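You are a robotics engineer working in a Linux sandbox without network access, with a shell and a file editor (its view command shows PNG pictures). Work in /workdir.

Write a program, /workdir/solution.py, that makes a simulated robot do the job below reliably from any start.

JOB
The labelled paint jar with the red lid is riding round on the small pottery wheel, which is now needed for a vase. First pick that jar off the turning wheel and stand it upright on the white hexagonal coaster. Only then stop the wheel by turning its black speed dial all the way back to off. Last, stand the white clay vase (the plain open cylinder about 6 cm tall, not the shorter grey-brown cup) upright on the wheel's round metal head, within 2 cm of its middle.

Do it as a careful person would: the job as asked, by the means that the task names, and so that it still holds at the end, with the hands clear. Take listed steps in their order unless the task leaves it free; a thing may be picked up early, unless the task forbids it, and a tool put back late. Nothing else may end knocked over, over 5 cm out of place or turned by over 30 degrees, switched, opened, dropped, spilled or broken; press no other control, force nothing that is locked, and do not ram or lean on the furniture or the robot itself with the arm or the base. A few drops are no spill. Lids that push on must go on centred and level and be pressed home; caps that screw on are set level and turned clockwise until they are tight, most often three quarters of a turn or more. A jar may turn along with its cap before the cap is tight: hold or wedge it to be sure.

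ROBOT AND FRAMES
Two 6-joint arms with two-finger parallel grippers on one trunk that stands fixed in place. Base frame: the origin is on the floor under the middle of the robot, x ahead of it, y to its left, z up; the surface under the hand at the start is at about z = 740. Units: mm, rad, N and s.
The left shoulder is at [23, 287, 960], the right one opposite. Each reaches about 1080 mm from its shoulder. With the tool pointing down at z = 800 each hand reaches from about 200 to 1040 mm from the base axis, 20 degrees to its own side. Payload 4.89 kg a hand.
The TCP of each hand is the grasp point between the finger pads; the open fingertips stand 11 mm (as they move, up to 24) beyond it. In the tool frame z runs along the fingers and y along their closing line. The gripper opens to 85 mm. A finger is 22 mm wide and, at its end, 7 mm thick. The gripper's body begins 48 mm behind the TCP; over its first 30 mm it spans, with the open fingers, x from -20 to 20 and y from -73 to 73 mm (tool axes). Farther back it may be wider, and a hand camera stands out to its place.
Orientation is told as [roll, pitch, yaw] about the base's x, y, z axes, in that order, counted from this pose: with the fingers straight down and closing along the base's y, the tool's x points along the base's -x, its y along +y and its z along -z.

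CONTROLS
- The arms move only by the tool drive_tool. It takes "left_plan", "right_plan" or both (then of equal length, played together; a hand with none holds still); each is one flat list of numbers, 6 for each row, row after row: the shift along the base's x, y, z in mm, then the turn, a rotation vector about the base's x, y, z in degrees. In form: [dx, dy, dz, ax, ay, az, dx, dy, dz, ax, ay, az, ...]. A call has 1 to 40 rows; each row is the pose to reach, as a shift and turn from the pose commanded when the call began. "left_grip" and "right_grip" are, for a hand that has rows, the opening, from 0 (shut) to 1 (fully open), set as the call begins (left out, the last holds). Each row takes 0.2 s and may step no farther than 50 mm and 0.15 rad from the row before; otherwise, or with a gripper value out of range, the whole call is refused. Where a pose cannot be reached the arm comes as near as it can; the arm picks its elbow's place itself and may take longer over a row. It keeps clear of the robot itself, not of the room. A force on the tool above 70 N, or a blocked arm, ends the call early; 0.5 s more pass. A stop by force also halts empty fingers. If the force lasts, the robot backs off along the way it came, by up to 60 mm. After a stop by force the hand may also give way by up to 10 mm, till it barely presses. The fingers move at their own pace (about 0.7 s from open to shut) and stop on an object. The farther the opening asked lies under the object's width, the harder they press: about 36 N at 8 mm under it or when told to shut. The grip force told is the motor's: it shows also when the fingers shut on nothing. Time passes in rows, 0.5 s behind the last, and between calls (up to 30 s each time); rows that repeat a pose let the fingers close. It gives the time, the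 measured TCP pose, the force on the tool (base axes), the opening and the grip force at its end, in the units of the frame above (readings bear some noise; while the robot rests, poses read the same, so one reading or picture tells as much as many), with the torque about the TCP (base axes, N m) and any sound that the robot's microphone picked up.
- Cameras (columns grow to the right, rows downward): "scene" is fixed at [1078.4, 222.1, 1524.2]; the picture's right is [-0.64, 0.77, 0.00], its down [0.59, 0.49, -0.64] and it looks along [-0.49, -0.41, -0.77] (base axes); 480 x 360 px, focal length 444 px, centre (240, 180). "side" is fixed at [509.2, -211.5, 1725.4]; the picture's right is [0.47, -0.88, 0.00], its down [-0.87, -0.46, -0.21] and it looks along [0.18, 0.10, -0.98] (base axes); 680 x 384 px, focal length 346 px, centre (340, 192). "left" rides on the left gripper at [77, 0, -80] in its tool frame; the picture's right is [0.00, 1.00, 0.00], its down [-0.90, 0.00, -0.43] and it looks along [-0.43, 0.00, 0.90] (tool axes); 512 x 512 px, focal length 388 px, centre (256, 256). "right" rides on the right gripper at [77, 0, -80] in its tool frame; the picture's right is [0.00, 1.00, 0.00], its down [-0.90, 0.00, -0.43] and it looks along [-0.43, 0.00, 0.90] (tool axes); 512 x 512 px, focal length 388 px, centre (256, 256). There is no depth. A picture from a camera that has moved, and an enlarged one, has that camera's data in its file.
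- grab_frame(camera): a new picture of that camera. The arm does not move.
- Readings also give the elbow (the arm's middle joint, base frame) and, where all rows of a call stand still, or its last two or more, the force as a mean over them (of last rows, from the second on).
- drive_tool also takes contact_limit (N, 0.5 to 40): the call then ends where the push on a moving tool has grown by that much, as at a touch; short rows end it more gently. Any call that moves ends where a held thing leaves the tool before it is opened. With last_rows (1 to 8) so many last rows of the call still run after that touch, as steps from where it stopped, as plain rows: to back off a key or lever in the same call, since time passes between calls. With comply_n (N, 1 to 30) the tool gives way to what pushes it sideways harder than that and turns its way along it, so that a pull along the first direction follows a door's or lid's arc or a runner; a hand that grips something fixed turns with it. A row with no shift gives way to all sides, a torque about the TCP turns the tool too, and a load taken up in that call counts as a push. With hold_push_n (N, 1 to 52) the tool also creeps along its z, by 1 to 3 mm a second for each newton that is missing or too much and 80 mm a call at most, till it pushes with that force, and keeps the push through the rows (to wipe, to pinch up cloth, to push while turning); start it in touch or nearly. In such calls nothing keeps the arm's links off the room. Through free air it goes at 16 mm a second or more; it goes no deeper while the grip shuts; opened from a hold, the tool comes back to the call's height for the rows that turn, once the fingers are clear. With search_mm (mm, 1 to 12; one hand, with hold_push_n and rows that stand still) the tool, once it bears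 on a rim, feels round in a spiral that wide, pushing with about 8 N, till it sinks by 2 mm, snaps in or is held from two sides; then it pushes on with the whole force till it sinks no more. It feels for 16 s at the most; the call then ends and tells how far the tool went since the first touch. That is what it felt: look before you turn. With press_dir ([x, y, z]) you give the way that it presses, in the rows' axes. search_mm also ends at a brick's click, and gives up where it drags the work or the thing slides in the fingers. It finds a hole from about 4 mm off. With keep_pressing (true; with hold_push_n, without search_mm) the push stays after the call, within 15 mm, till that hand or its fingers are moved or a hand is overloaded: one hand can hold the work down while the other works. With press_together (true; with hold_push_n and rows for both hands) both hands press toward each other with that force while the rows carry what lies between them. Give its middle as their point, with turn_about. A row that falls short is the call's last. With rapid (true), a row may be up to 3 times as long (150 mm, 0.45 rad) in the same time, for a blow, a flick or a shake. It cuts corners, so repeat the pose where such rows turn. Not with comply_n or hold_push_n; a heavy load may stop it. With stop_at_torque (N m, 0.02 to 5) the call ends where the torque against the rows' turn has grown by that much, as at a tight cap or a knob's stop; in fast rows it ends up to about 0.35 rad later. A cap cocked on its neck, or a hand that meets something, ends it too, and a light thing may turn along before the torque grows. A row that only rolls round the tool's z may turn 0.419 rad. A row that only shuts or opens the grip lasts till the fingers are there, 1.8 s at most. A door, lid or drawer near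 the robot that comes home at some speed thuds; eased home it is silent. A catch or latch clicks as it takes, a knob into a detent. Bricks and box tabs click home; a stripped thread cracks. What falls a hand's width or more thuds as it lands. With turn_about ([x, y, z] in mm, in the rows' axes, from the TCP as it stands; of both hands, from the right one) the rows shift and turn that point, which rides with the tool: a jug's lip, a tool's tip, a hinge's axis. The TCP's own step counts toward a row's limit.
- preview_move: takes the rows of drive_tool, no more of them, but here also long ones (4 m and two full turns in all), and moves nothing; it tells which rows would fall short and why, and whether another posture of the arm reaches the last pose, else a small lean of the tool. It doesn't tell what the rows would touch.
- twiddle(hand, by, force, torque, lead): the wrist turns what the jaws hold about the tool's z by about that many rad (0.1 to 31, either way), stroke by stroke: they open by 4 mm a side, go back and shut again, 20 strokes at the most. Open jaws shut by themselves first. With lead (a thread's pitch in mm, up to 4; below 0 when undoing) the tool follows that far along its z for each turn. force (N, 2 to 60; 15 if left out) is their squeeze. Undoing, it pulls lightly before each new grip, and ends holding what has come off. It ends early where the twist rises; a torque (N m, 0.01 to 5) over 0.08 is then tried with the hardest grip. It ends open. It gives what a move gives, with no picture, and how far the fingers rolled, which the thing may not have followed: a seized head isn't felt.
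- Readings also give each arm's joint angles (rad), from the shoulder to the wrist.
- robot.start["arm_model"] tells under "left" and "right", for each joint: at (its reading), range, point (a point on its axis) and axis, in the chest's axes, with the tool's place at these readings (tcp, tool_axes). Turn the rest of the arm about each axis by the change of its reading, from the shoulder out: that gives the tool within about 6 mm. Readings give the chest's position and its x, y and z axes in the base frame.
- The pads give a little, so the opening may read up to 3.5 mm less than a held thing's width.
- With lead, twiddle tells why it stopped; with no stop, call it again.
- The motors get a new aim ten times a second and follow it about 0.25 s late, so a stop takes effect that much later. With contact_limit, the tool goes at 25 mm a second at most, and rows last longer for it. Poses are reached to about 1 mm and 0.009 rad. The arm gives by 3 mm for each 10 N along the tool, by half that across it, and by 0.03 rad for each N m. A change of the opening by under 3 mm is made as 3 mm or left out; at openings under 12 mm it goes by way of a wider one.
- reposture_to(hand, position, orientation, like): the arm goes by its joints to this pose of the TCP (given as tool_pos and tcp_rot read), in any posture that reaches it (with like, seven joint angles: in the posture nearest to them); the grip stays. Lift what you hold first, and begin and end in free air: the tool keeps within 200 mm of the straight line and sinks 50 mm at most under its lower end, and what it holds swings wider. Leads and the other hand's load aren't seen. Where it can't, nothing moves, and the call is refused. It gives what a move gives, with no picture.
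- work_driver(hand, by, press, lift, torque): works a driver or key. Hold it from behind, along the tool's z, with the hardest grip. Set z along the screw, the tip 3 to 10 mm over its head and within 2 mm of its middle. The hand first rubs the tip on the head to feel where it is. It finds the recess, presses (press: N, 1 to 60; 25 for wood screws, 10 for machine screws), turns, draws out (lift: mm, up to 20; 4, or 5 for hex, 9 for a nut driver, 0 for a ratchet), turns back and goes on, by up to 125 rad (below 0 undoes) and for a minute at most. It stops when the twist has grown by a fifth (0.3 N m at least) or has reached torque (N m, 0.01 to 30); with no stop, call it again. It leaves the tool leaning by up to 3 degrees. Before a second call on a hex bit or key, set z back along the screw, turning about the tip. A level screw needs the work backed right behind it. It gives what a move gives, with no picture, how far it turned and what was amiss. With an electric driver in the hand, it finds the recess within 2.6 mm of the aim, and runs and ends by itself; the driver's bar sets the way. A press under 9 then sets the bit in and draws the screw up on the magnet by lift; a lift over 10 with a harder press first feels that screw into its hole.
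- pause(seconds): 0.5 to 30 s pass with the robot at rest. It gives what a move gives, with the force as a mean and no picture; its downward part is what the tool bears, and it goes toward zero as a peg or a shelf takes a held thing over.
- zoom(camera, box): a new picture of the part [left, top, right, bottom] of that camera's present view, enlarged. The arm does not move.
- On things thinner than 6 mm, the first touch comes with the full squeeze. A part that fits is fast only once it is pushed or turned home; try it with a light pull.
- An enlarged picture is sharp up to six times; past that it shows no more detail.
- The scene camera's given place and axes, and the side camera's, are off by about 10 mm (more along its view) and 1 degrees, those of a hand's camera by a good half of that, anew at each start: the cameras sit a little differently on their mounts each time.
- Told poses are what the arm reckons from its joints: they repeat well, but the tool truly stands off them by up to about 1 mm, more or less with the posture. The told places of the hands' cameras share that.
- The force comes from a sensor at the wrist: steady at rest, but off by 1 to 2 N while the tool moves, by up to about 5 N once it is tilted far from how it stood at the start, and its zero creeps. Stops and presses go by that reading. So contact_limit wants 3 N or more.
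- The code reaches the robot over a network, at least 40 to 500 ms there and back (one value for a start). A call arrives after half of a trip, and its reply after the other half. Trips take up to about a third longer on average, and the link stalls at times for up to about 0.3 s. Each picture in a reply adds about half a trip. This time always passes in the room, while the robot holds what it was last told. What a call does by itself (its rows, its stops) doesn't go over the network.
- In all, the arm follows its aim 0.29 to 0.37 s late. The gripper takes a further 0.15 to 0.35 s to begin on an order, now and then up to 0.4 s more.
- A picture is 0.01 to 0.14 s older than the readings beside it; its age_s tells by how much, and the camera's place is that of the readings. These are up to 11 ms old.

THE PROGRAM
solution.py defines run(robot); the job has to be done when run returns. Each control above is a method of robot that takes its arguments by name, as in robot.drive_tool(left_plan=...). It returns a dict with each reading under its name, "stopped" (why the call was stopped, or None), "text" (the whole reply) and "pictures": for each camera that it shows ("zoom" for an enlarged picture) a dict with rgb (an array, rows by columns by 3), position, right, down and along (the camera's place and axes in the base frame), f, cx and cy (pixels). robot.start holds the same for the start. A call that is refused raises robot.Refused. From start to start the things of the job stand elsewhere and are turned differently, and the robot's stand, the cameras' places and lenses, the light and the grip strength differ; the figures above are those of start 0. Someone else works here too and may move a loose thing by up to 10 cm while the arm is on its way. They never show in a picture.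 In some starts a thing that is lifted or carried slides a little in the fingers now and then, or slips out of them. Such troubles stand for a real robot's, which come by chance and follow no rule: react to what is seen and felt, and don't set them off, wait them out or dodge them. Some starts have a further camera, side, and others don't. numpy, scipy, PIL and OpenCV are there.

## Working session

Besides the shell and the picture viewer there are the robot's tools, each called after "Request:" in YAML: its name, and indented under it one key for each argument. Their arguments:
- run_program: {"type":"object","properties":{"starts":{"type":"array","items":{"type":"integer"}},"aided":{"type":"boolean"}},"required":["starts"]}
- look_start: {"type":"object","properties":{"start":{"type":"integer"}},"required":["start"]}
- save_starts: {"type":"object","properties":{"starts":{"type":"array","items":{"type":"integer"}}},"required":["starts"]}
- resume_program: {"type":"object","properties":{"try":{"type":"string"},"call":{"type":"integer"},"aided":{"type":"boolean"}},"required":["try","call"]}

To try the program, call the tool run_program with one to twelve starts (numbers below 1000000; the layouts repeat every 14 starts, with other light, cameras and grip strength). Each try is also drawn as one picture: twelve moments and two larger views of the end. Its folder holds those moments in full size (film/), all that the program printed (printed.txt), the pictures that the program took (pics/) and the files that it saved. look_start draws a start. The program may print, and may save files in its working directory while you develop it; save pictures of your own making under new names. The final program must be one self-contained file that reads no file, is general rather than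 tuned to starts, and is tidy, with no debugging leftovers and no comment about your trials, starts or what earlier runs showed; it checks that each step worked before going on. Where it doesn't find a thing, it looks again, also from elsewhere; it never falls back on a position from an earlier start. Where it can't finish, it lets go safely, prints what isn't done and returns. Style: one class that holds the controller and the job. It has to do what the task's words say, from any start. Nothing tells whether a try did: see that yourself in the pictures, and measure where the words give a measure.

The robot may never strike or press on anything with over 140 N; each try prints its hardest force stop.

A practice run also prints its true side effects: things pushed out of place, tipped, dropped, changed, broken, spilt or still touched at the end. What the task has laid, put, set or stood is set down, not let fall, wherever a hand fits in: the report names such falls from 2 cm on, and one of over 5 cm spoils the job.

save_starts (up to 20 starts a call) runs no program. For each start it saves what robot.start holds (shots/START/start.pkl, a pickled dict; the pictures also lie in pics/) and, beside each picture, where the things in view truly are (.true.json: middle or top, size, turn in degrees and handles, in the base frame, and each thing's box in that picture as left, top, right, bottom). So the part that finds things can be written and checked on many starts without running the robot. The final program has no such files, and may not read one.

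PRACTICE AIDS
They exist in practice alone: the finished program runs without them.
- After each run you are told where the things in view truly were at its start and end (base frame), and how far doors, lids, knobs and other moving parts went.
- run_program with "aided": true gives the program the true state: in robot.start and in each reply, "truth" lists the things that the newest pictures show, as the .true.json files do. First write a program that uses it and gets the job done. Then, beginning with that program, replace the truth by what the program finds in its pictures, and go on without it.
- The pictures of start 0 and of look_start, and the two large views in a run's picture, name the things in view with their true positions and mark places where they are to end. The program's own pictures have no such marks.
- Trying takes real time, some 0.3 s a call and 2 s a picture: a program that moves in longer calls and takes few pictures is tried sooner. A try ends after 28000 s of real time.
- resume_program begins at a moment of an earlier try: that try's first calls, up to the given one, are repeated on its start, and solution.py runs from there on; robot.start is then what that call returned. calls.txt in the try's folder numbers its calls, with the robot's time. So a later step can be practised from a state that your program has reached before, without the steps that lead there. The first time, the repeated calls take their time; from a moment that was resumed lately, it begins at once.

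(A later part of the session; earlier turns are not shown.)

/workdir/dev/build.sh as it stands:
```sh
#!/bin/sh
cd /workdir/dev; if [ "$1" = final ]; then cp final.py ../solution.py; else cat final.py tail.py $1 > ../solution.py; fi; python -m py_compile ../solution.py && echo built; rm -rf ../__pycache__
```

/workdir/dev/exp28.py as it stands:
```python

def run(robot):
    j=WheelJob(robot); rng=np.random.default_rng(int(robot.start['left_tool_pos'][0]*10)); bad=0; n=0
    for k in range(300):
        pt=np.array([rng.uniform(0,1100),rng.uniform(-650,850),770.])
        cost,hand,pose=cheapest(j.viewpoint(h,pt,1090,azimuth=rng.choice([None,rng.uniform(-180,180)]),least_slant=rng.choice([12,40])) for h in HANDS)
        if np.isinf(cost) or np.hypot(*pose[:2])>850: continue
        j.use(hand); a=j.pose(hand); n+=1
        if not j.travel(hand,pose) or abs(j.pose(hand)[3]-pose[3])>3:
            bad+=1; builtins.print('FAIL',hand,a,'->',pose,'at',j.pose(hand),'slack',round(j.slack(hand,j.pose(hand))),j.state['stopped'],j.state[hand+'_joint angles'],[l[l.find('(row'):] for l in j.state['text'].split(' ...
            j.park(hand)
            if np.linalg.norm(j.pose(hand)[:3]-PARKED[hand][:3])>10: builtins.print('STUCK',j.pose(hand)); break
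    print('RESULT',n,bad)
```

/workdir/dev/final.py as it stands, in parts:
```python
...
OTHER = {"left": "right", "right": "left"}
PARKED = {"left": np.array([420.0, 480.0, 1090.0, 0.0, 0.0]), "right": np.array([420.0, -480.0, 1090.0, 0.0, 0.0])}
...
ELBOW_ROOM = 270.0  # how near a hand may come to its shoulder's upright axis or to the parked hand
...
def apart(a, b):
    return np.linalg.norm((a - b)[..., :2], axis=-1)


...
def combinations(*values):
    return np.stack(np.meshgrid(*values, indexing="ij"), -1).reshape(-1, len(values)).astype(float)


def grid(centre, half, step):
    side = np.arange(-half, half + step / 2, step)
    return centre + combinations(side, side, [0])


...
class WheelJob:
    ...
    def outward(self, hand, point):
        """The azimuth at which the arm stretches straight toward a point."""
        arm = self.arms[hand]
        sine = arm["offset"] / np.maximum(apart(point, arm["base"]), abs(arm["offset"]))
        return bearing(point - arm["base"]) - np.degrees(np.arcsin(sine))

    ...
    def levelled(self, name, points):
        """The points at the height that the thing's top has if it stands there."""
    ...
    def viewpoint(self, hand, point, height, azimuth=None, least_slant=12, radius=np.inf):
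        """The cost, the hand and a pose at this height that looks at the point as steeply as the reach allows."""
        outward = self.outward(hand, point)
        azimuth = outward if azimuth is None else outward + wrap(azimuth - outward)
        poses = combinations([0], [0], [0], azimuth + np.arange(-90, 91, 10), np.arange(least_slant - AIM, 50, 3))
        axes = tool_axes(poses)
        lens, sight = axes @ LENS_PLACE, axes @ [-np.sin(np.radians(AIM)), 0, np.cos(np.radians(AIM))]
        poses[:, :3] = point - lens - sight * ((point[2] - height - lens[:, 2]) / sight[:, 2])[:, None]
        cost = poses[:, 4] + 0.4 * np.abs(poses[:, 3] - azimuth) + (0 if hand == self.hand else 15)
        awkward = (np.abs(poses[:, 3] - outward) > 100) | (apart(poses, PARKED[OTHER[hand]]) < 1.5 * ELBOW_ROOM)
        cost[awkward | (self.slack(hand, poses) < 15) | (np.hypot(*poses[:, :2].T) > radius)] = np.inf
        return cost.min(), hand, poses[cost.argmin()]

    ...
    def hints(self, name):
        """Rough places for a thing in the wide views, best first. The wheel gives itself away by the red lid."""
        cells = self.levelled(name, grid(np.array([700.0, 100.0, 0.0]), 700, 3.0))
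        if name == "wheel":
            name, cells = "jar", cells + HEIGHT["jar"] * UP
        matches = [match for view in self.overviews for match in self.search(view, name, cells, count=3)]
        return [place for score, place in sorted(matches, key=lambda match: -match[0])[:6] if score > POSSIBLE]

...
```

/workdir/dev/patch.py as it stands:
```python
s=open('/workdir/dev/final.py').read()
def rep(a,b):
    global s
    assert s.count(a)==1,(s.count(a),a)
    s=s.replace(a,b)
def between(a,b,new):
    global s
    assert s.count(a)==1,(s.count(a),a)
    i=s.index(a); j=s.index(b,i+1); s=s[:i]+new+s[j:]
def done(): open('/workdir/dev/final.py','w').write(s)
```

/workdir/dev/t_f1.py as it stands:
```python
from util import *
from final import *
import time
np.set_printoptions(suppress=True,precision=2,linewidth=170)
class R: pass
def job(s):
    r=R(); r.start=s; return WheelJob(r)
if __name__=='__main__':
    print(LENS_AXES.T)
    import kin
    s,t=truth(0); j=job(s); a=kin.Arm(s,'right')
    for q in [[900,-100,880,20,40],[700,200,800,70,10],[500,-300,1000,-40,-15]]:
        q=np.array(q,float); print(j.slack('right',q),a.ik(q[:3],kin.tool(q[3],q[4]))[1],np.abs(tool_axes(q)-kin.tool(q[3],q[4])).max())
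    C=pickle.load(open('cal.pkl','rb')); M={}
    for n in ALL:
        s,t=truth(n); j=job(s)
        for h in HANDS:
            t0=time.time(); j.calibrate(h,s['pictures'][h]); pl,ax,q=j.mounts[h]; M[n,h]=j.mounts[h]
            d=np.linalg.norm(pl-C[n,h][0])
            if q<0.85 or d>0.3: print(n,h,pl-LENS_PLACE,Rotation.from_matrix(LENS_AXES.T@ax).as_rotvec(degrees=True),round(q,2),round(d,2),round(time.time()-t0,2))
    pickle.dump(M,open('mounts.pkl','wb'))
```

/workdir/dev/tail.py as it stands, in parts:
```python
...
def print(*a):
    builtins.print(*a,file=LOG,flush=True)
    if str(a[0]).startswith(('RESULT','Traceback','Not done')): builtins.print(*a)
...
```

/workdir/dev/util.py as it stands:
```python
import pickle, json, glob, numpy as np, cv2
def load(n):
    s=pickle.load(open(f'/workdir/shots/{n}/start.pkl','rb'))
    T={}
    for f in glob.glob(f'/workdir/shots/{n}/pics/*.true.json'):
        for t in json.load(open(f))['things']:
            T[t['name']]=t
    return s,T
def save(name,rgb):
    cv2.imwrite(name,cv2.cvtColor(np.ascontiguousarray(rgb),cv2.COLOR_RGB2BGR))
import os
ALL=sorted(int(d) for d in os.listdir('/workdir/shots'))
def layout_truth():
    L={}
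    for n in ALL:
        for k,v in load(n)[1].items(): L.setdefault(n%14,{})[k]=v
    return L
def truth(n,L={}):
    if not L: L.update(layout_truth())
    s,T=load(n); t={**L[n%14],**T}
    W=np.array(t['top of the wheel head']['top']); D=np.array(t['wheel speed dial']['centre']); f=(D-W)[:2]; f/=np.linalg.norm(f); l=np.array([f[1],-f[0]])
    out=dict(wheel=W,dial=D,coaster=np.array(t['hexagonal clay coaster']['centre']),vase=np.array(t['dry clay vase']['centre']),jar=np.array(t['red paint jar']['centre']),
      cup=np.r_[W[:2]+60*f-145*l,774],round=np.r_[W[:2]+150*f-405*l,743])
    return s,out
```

Request:
run_program:
  starts: [71,72]
  aided: true

```text
start 71: the program ran to its end; ended at 1264 s after 316 calls; force stops 0; side effects: none; picture: runs/037_start71/film.png
truly, at the start (base frame, mm): red paint jar middle [1003.0, -36.0, 872.0], turned 121.0 degrees; hexagonal clay coaster middle [503.0, -34.0, 743.0], turned 120.0 degrees; wheel speed dial middle [937.0, 25.0, 794.0], turned to 60.0 degrees (shut 0.0, open 120.0); dry clay vase middle [970.0, 308.0, 771.0], turned 97.0 degrees; top of the wheel head top [1011.0, -49.0, 842.0], turned 131.0 degrees; unpainted clay star middle [758.0, -229.0, 752.0], turned -135.0 degrees; water sprayer trigger middle [979.0, -250.0, 920.0], turned to -0.0 degrees (shut 0.0, open 20.0); water jug middle [891.0, -332.0, 812.0], turned 115.0 degrees; round clay coaster middle [619.0, -230.0, 743.0], turned -135.0 degrees; water bowl middle [750.0, -417.0, 768.0], turned -135.0 degrees; damp clay bowl middle [808.0, -171.0, 762.0], turned -135.0 degrees; clay roller middle [591.0, -406.0, 765.0], turned -135.0 degrees; lump of soft clay middle [533.0, -343.0, 766.0]; ware board middle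 [778.0, -134.0, 744.0], turned -135.0 degrees; canvas board middle [548.0, -364.0, 746.0], turned -135.0 degrees; damp clay cup middle [866.0, -109.0, 774.0], turned -135.0 degrees
truly, at the end (base frame, mm): red paint jar middle [1003.0, -33.0, 872.0], turned 107.0 degrees; hexagonal clay coaster middle [503.0, -34.0, 743.0], turned 120.0 degrees; wheel speed dial middle [937.0, 25.0, 794.0], turned to 60.0 degrees (shut 0.0, open 120.0); dry clay vase middle [970.0, 308.0, 771.0], turned 97.0 degrees; lump of soft clay middle [533.0, -343.0, 766.0]; sanding sponge middle [294.0, -615.0, 753.0]; canvas board middle [548.0, -364.0, 746.0], turned -135.0 degrees; emery cloth middle [418.0, -630.0, 743.0], its own corners [[402.0, -576.0, 755.0], [319.0, -596.0, 744.0], [492.0, -722.0, 745.0], [501.0, -665.0, 740.0]], 100% lying open; clay roller middle [591.0, -406.0, 765.0], turned -135.0 degrees; pink sponge middle [520.0, -612.0, 756.0]; clay chiminea middle [283.0, -728.0, 792.0], turned -151.0 degrees
truly, parts that move: wheel speed dial turns from 0 (shut) to 120 (open) degrees: 60 at the start, 60 to 60 on the way, 60 at the end; water sprayer trigger turns from 0 (shut) to 20 (open) degrees: -0 at the start, -0 to -0 on the way, -0 at the end; wheel head turns from 0 (shut) to 180 (open) degrees: 5896.7 at the start, 5896.7 to 449928 on the way, 449928 at the end; kitchen scale tare button slides from 0 (shut) to 2 (open) mm: -0 at the start, -0 to -0 on the way, -0 at the end
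FAIL right [ 420.3 -479.8 1090.1   -0.     0.1] -> [ 177.9 -576.8 1090.   128.1   22. ] at [ 235.1 -555.6 1089.4   98.5   17. ] slack 7 None [-1.342, -0.609, 0.0, 2.073, 1.169, 1.546, -3.065] ['(row 15: joint 6 at its end (1 is at the shoulder); short by 11.0 mm and 0.087 rad)']
FAIL right [ 154.6 -106.3 1089.7  152.    12. ] -> [ 145.5 -625.1 1090.   115.8   25. ] at [ 272.  -411.2 1090.6  136.9   17.3] slack -2 None [-0.667, -0.632, 0.0, 2.079, 1.145, 1.553, -3.058] ['(row 11: joint 6 at its end (1 is at the shoulder); short by 31.0 mm and 0.017 rad)']
FAIL left [ 636.4  523.9 1090.4  116.5   -6.1] -> [ 173.4  524.3 1090.  -108.3   37. ] at [ 214.3  524.6 1090.1  -88.7   33. ] slack 11 None [-1.497, -0.567, 0.0, 2.065, 0.923, 1.52, -3.06] ['(row 29: joint 6 at its end (1 is at the shoulder); short by 4.0 mm and 0.017 rad)']
FAIL right [ 323.8 -700.1 1089.8   62.1   21.6] -> [ 159.2 -235.8 1090.  -104.3   37. ] at [ 287.9 -535.9 1089.6  -30.4   30.2] slack -135 None [-1.887, -1.318, 0.0, 2.293, 1.103, 1.058, -1.325] ["(row 16: the arm can't take that pose from this posture; short by 31.0 mm and 0.017 rad)"]
FAIL left [ 177.9  694.7 1090.1  136.     8.9] -> [ 208.4  279.8 1090.   121.    21. ] at [ 189.   557.2 1089.7  128.1   15.5] slack -80 None [-1.255, -0.941, 0.0, 2.26, 1.471, 1.796, 0.963] ["(row 9: the arm would meet the robot's body; short by 16.0 mm and 0.0 rad)"]
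FAIL left [ 167.3  -79.6 1090.2  -41.6   -5.9] -> [ 164.5  578.9 1090.  -101.    37. ] at [ 201.7  558.1 1090.   -84.3   25. ] slack 4 None [-1.581, -0.606, 0.0, 2.068, 1.028, 1.532, -3.063] ['(row 21: joint 6 at its end (1 is at the shoulder); short by 13.0 mm and 0.017 rad)']
RESULT 224 6

start 72: the program ran to its end; ended at 1209 s after 297 calls; force stops 0; side effects: none; picture: runs/037_start72/film.png
truly, at the start (base frame, mm): red paint jar middle [696.0, 595.0, 872.0], turned 105.0 degrees; hexagonal clay coaster middle [324.0, 312.0, 743.0], turned -161.0 degrees; wheel speed dial middle [595.0, 580.0, 794.0], turned to 60.0 degrees (shut 0.0, open 120.0); dry clay vase middle [489.0, 608.0, 771.0], turned -36.0 degrees; top of the wheel head top [700.0, 580.0, 842.0], turned 115.0 degrees; lump of soft clay middle [570.0, 34.0, 766.0]; clay roller middle [655.0, 30.0, 765.0], turned -90.0 degrees; canvas board middle [595.0, 30.0, 746.0], turned -90.0 degrees; round clay coaster middle [550.0, 175.0, 743.0], turned -90.0 degrees; damp clay tile middle [553.0, 425.0, 752.0], turned -90.0 degrees; red paint jar lid middle [696.0, 595.0, 899.0], turned 105.0 degrees; damp clay cup middle [640.0, 435.0, 774.0], turned -90.0 degrees; wooden modelling spatula middle [765.0, 33.0, 742.0], turned 0.0 degrees; water bowl middle [775.0, 135.0, 768.0], turned -90.0 degrees; care card middle [765.0, -60.0, 740.0], its own corners [[699.0, -94.0, 740.0], [826.0, -103.0, 740.0], [831.0, -27.0, 740.0], [704.0, -18.0, 740.0]], 100% lying open; wheel head middle [700.0, 580.0, 838.0], turned to 2725.1 degrees (shut 0.0, open 180.0)
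truly, at the end (base frame, mm): red paint jar middle [708.0, 597.0, 872.0], turned 55.0 degrees; hexagonal clay coaster middle [324.0, 312.0, 743.0], turned -161.0 degrees; wheel speed dial middle [595.0, 580.0, 794.0], turned to 60.0 degrees (shut 0.0, open 120.0); dry clay vase middle [489.0, 608.0, 771.0], turned -36.0 degrees; top of the wheel head top [700.0, 580.0, 842.0], turned 65.0 degrees; red paint jar lid middle [708.0, 597.0, 899.0], turned 55.0 degrees; damp clay tile middle [553.0, 425.0, 752.0], turned -90.0 degrees; wheel head middle [700.0, 580.0, 838.0], turned to 437914.7 degrees (shut 0.0, open 180.0); damp clay cup middle [640.0, 435.0, 774.0], turned -90.0 degrees; ware board middle [595.0, 355.0, 744.0], turned -90.0 degrees; mini pottery wheel middle [671.0, 580.0, 787.0], turned -90.0 degrees; damp clay bowl middle [642.0, 350.0, 762.0], turned -90.0 degrees; kitchen scale tare button middle [534.0, 735.0, 759.0], slid to -0.0 (shut 0.0, open 2.0); water sprayer trigger middle [819.0, 415.0, 920.0], turned to -0.0 degrees (shut 0.0, open 20.0)
truly, parts that move: wheel speed dial turns from 0 (shut) to 120 (open) degrees: 60 at the start, 60 to 60 on the way, 60 at the end; wheel head turns from 0 (shut) to 180 (open) degrees: 2725.1 at the start, 2725.1 to 437915 on the way, 437915 at the end; kitchen scale tare button slides from 0 (shut) to 2 (open) mm: -0 at the start, -0 to -0 on the way, -0 at the end; water sprayer trigger turns from 0 (shut) to 20 (open) degrees: -0 at the start, -0 to -0 on the way, -0 at the end; heat dial turns from 0 (shut) to 120 (open) degrees: 0 at the start, 0 to 0 on the way, 0 at the end; ink pad lid turns from 0 (shut) to 180 (open) degrees: 180 at the start, 180 to 180 on the way, 180 at the end
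FAIL right [ 229.8  117.1 1090.    92.8   39. ] -> [ 147.  -606.8 1090.   121.3   25. ] at [ 241.4 -462.  1090.2  111.2   29.7] slack 2 None [-1.114, -0.6, 0.0, 2.072, 0.955, 1.529, -3.063] ['(row 18: joint 6 at its end (1 is at the shoulder); short by 12.0 mm and 0.0 rad)']
FAIL right [ 646.  -334.6 1090.2   -4.8   -6.2] -> [ 202.5 -528.3 1090.   117.1   40. ] at [ 248.4 -507.7 1089.8  104.5   35.3] slack 46 None [-1.222, -0.457, 0.0, 2.019, 0.948, 1.517, -3.063] ['(row 17: joint 6 at its end (1 is at the shoulder); short by 10.0 mm and 0.052 rad)']
FAIL right [ 420.  -480.  1090.1    0.3   -0.2] -> [ 202.3 -567.5 1090.    88.2   28. ] at [ 207.2 -565.8 1089.8   86.7   27.5] slack 23 None [-1.539, -0.539, 0.0, 2.044, 1.026, 1.536, -3.06] ['(row 14: joint 6 at its end (1 is at the shoulder); short by 5.0 mm and 0.035 rad)']
FAIL right [ 680.4 -281.8 1089.8    0.5   21.9] -> [ 153.5 -598.3 1090.   122.9   25. ] at [ 245.8 -542.5 1089.7  101.7   24.4] slack 32 None [-1.281, -0.524, 0.0, 2.035, 1.087, 1.532, -3.063] ['(row 15: joint 6 at its end (1 is at the shoulder); short by 17.0 mm and 0.052 rad)']
FAIL left [ 624.8  563.3 1090.    27.5   -6.2] -> [ 148.9  564.8 1090.  -107.2   37. ] at [ 215.3  564.4 1089.8  -88.7   30.9] slack 39 None [-1.499, -0.487, 0.0, 2.025, 1.0, 1.525, -3.06] ['(row 17: joint 6 at its end (1 is at the shoulder); short by 4.0 mm and 0.017 rad)']
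FAIL left [ 457.6  550.2 1089.9  134.5   -5.9] -> [ 143.3  628.  1090.  -114.4   27. ] at [ 188.6  589.8 1090.3  -81.1   22.4] slack 4 None [-1.642, -0.574, 0.0, 2.054, 1.091, 1.543, -3.063] ['(row 15: joint 6 at its end (1 is at the shoulder); short by 12.0 mm and 0.017 rad)']
RESULT 215 6
```

```bash
cd /workdir/dev; cat > p16.py <<'E'
from patch import *
rep("""        awkward = (np.abs(poses[:, 3] - outward) > 100) | (apart(poses, PARKED[OTHER[hand]]) < 1.5 * ELBOW_ROOM)
""","""        twist = np.abs(poses[:, 3] - self.outward(hand, poses[:, :3]))
        awkward = (twist > 100) | (apart(poses, PARKED[OTHER[hand]]) < 1.5 * ELBOW_ROOM)
""")
done()
E
python p16.py; sh build.sh exp28.py; cat t_plan.py
```

```text
built
from t_f1 import *
import sys
for n in range(14):
    s,t=truth(n); j=job(s)
    j.places=dict(wheel=t['wheel'].astype(float),dial=at_height(t['dial'],792),coaster=at_height(t['coaster'],747),vase=at_height(t['vase'],803))
    W,C=j.places['wheel'],j.places['coaster']; H=HEIGHT['jar']*UP
    j.places['jar']=W+H
    c,h,a,b=j.plan('jar',W+H,C+H)
    out=shifted(a,back=61); g=j.gaps(out[None],79,'jar').min(); 
    c2,h2,a2,b2=j.plan('jar',C+H+[12,0,0],C+H)
    j.places['jar']=C+H
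    c3,h3,a3,b3=j.plan('vase',j.places['vase'],W+63*UP)
    print(n,'jar %.0f'%c,h,a.round(),b.round(),'slack %.0f %.0f gap %.0f'%(j.slack(h,a),j.slack(h,b),g),'| redo %.0f %s %.0f'%(c2,h2,a2[4]),'| vase %.0f'%c3,h3,a3[3:].round(),b3[3:].round())
```

Request:
run_program:
  starts: [71,72]
  aided: true

```text
start 71: the program ran to its end; ended at 1159 s after 303 calls; force stops 0; side effects: none; picture: runs/038_start71/film.png
truly, at the start (base frame, mm): red paint jar middle [1003.0, -36.0, 872.0], turned 121.0 degrees; hexagonal clay coaster middle [503.0, -34.0, 743.0], turned 120.0 degrees; wheel speed dial middle [937.0, 25.0, 794.0], turned to 60.0 degrees (shut 0.0, open 120.0); dry clay vase middle [970.0, 308.0, 771.0], turned 97.0 degrees; top of the wheel head top [1011.0, -49.0, 842.0], turned 131.0 degrees; unpainted clay star middle [758.0, -229.0, 752.0], turned -135.0 degrees; water sprayer trigger middle [979.0, -250.0, 920.0], turned to -0.0 degrees (shut 0.0, open 20.0); water jug middle [891.0, -332.0, 812.0], turned 115.0 degrees; round clay coaster middle [619.0, -230.0, 743.0], turned -135.0 degrees; water bowl middle [750.0, -417.0, 768.0], turned -135.0 degrees; damp clay bowl middle [808.0, -171.0, 762.0], turned -135.0 degrees; clay roller middle [591.0, -406.0, 765.0], turned -135.0 degrees; lump of soft clay middle [533.0, -343.0, 766.0]; ware board middle [778.0, -134.0, 744.0], turned -135.0 degrees; canvas board middle [548.0, -364.0, 746.0], turned -135.0 degrees; damp clay cup middle [866.0, -109.0, 774.0], turned -135.0 degrees
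truly, at the end (base frame, mm): red paint jar middle [1003.0, -33.0, 872.0], turned 107.0 degrees; hexagonal clay coaster middle [503.0, -34.0, 743.0], turned 120.0 degrees; wheel speed dial middle [937.0, 25.0, 794.0], turned to 60.0 degrees (shut 0.0, open 120.0); dry clay vase middle [970.0, 308.0, 771.0], turned 97.0 degrees; lump of soft clay middle [533.0, -343.0, 766.0]; sanding sponge middle [294.0, -615.0, 753.0]; canvas board middle [548.0, -364.0, 746.0], turned -135.0 degrees; emery cloth middle [418.0, -630.0, 743.0], its own corners [[402.0, -576.0, 755.0], [319.0, -596.0, 744.0], [492.0, -722.0, 745.0], [501.0, -665.0, 740.0]], 100% lying open; clay roller middle [591.0, -406.0, 765.0], turned -135.0 degrees; pink sponge middle [520.0, -612.0, 756.0]; clay chiminea middle [283.0, -728.0, 792.0], turned -151.0 degrees
truly, parts that move: wheel speed dial turns from 0 (shut) to 120 (open) degrees: 60 at the start, 60 to 60 on the way, 60 at the end; water sprayer trigger turns from 0 (shut) to 20 (open) degrees: -0 at the start, -0 to -0 on the way, -0 at the end; wheel head turns from 0 (shut) to 180 (open) degrees: 6062.3 at the start, 6062.3 to 409756 on the way, 409756 at the end; kitchen scale tare button slides from 0 (shut) to 2 (open) mm: -0 at the start, -0 to -0 on the way, -0 at the end
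RESULT 216 0

start 72: the program ran to its end; ended at 430 s after 108 calls; force stops 0; side effects: none; picture: runs/038_start72/film.png
truly, at the start (base frame, mm): red paint jar middle [696.0, 595.0, 872.0], turned 105.0 degrees; hexagonal clay coaster middle [324.0, 312.0, 743.0], turned -161.0 degrees; wheel speed dial middle [595.0, 580.0, 794.0], turned to 60.0 degrees (shut 0.0, open 120.0); dry clay vase middle [489.0, 608.0, 771.0], turned -36.0 degrees; top of the wheel head top [700.0, 580.0, 842.0], turned 115.0 degrees; lump of soft clay middle [570.0, 34.0, 766.0]; clay roller middle [655.0, 30.0, 765.0], turned -90.0 degrees; canvas board middle [595.0, 30.0, 746.0], turned -90.0 degrees; round clay coaster middle [550.0, 175.0, 743.0], turned -90.0 degrees; damp clay tile middle [553.0, 425.0, 752.0], turned -90.0 degrees; red paint jar lid middle [696.0, 595.0, 899.0], turned 105.0 degrees; damp clay cup middle [640.0, 435.0, 774.0], turned -90.0 degrees; wooden modelling spatula middle [765.0, 33.0, 742.0], turned 0.0 degrees; water bowl middle [775.0, 135.0, 768.0], turned -90.0 degrees; care card middle [765.0, -60.0, 740.0], its own corners [[699.0, -94.0, 740.0], [826.0, -103.0, 740.0], [831.0, -27.0, 740.0], [704.0, -18.0, 740.0]], 100% lying open; wheel head middle [700.0, 580.0, 838.0], turned to 2725.1 degrees (shut 0.0, open 180.0)
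truly, at the end (base frame, mm): red paint jar middle [694.0, 564.0, 872.0], turned -114.0 degrees; hexagonal clay coaster middle [324.0, 312.0, 743.0], turned -161.0 degrees; wheel speed dial middle [595.0, 580.0, 794.0], turned to 60.0 degrees (shut 0.0, open 120.0); dry clay vase middle [489.0, 608.0, 771.0], turned -36.0 degrees; top of the wheel head top [700.0, 580.0, 842.0], turned -104.0 degrees; clay pinch bowl middle [617.0, -488.0, 751.0], turned -90.0 degrees; clay stopper middle [611.0, -527.0, 748.0], turned -90.0 degrees; clay chiminea middle [665.0, -415.0, 792.0], turned -106.0 degrees; sanding sponge middle [593.0, -328.0, 753.0]; tall clay pot middle [672.0, -510.0, 761.0], turned -90.0 degrees; clay ball middle [623.0, -615.0, 749.0], turned -90.0 degrees; clay ball middle [631.0, -610.0, 749.0], turned -90.0 degrees; paper towel middle [656.0, -454.0, 740.0], its own corners [[583.0, -375.0, 740.0], [590.0, -558.0, 740.0], [746.0, -546.0, 740.0], [710.0, -334.0, 740.0]], 100% lying open; small clay dish middle [660.0, -553.0, 747.0], turned -90.0 degrees; miniature clay altar middle [633.0, -624.0, 761.0], turned -90.0 degrees; paper towel middle [662.0, -514.0, 741.0], its own corners [[579.0, -380.0, 740.0], [602.0, -688.0, 742.0], [781.0, -607.0, 740.0], [742.0, -369.0, 741.0]], 100% lying open
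truly, parts that move: wheel speed dial turns from 0 (shut) to 120 (open) degrees: 60 at the start, 60 to 60 on the way, 60 at the end; wheel head turns from 0 (shut) to 180 (open) degrees: 2725.1 at the start, 2725.1 to 151528 on the way, 151528 at the end; kitchen scale tare button slides from 0 (shut) to 2 (open) mm: -0 at the start, -0 to -0 on the way, -0 at the end; water sprayer trigger turns from 0 (shut) to 20 (open) degrees: -0 at the start, -0 to -0 on the way, -0 at the end
FAIL left [ 168.  -155.9 1089.7 -104.    22. ] -> [ 164.7  688.2 1090.   157.5   12. ] at [ 218.6  433.7 1090.   103.4   13.8] slack -93 None [-0.621, -0.997, 0.0, 2.244, 1.342, 1.792, 1.175] ["(row 13: the arm would meet the robot's body; short by 19.0 mm and 0.0 rad)"]
STUCK [ 218.8  434.8 1090.1  103.4   14.1]
RESULT 72 1
```

```bash
cd /workdir/dev; cat > p17.py <<'E'
from patch import *
rep("""        cells = self.levelled(name, grid(np.array([700.0, 100.0, 0.0]), 700, 3.0))
""","""        cells = self.levelled(name, combinations(np.arange(200, 1300, 3), np.arange(-700, 850, 3), [0]))
""")
done()
E
python p17.py; cat t_f2.py | head -40; python - <<'E'
import sys; sys.path.insert(0,'.')
from util import *
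for n in range(14):
    s,t=truth(n); print(n,{k:np.round(v[:2]).tolist() for k,v in t.items() if k in('wheel','coaster','vase')})
E
```

```text
from t_f1 import *
for n in [2,5,10,4]:
    log,st=pickle.load(open(f'/workdir/runs/003_start{n}/log.pkl','rb'))
    s,t=truth(n); j=job(st)
    for h in HANDS: j.calibrate(h,st['pictures'][h])
    for o in log:
        if 'pose' not in o: continue
        h=o['hand']; j.frame=lambda hand: o['pose']; v=j.make_view(h,o['pictures'][h]); t0=time.time()
        (sw,W),(sw2,_)=j.search(v,'wheel',grid(t['wheel']+[20,10,0],100,3),2); t1=time.time()
        j.places['wheel']=W
        cells=grid(at_height(W,792),120,2); cells=cells[np.abs(apart(cells,W)-105)<8]
        (sd,D),(sd2,_)=j.search(v,'dial',cells,2)
        ang,c=j.pointer_angle(v,D)
        (sj,J),(sj2,_)=j.search(v,'jar',grid(at_height(W,902),100,3),2)
        (sj3,J3),=j.search(v,'jar',grid(at_height(W,803),250,3),1)
        print(n,f"obl {np.degrees(np.arccos(-v['axes'][2,2])):3.0f} wheel {sw:.2f} {sw2:.2f}",(W-t['wheel'])[:2],f'dial {sd:.2f} {sd2:.2f}',(D-t['dial'])[:2],f'ptr {wrap(ang-bearing(t["wheel"]-t["dial"])):.1f} {c:.2f} jar {sj:.2f} {sj2:.2f} r={apart(J,W):.1f} low {sj3:.2f} t={t1-t0:.2f} {time.time()-t1:.2f}')
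0 {'wheel': [976.0, -155.0], 'coaster': [541.0, -193.0], 'vase': [713.0, -84.0]}
1 {'wheel': [1011.0, -49.0], 'coaster': [503.0, -34.0], 'vase': [970.0, 308.0]}
2 {'wheel': [700.0, 580.0], 'coaster': [324.0, 312.0], 'vase': [489.0, 608.0]}
3 {'wheel': [976.0, -14.0], 'coaster': [792.0, 136.0], 'vase': [910.0, 416.0]}
4 {'wheel': [976.0, -85.0], 'coaster': [761.0, 221.0], 'vase': [703.0, 82.0]}
5 {'wheel': [750.0, 580.0], 'coaster': [370.0, 382.0], 'vase': [319.0, 619.0]}
6 {'wheel': [700.0, 630.0], 'coaster': [377.0, 395.0], 'vase': [499.0, 606.0]}
7 {'wheel': [976.0, -85.0], 'coaster': [723.0, 256.0], 'vase': [900.0, 406.0]}
8 {'wheel': [976.0, -85.0], 'coaster': [681.0, 84.0], 'vase': [847.0, 362.0]}
9 {'wheel': [1011.0, -49.0], 'coaster': [581.0, -72.0], 'vase': [1019.0, 385.0]}
10 {'wheel': [976.0, -85.0], 'coaster': [637.0, -9.0], 'vase': [784.0, 63.0]}
11 {'wheel': [976.0, -85.0], 'coaster': [508.0, -68.0], 'vase': [617.0, 164.0]}
12 {'wheel': [976.0, -85.0], 'coaster': [668.0, 124.0], 'vase': [886.0, 214.0]}
13 {'wheel': [1047.0, -85.0], 'coaster': [796.0, 164.0], 'vase': [970.0, 271.0]}
```

```bash
cd /workdir; cp dev/final.py dev/final_v7.py; sh dev/build.sh; cat dev/ev.py
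```

```text
built
import sys,re,glob
for pat in sys.argv[1:]:
  for d in sorted(glob.glob(f'/workdir/runs/{pat}'),key=lambda d:int(d.split('start')[1].split('_')[0])):
    out=[];L=open(d+'/log.txt').read().split('\n'); began=False
    for l in L:
        l=re.sub(r' +',' ',l.strip())
        if l.startswith('pick '): out.append('| '+l.split()[1]+l.split()[2][0].upper()+str(round(float(l.replace(']',' ').split()[-1])))); began=True
        elif l.startswith('= pick False'): out.append('FAIL')
        elif l.startswith('seat'): out.append(re.sub(r'\[ ','[',l[5:]).replace(' err ','e'))
        elif 'left the tool' in l: out.append('DROP'+l.split()[0])
        elif 'thud' in l: out.append('THUD')
        elif l.startswith('find') and began: out.append(l.split()[0]+':'+l.split()[1])
        elif l.startswith(('free_spot','stand_up','turn_dial')): out.append(l.split()[0])
        elif l.startswith(('Not done','Traceback')): out.append(l)
        elif 'TRUTH hexag' in l: out.append('coaster-moved')
        elif 'stopped in' in l and 'as much as was asked' not in l: out.append('STOP('+l.split('hand):')[-1][:40]+')')
    print(d.split('/')[-1],' '.join(out))
```

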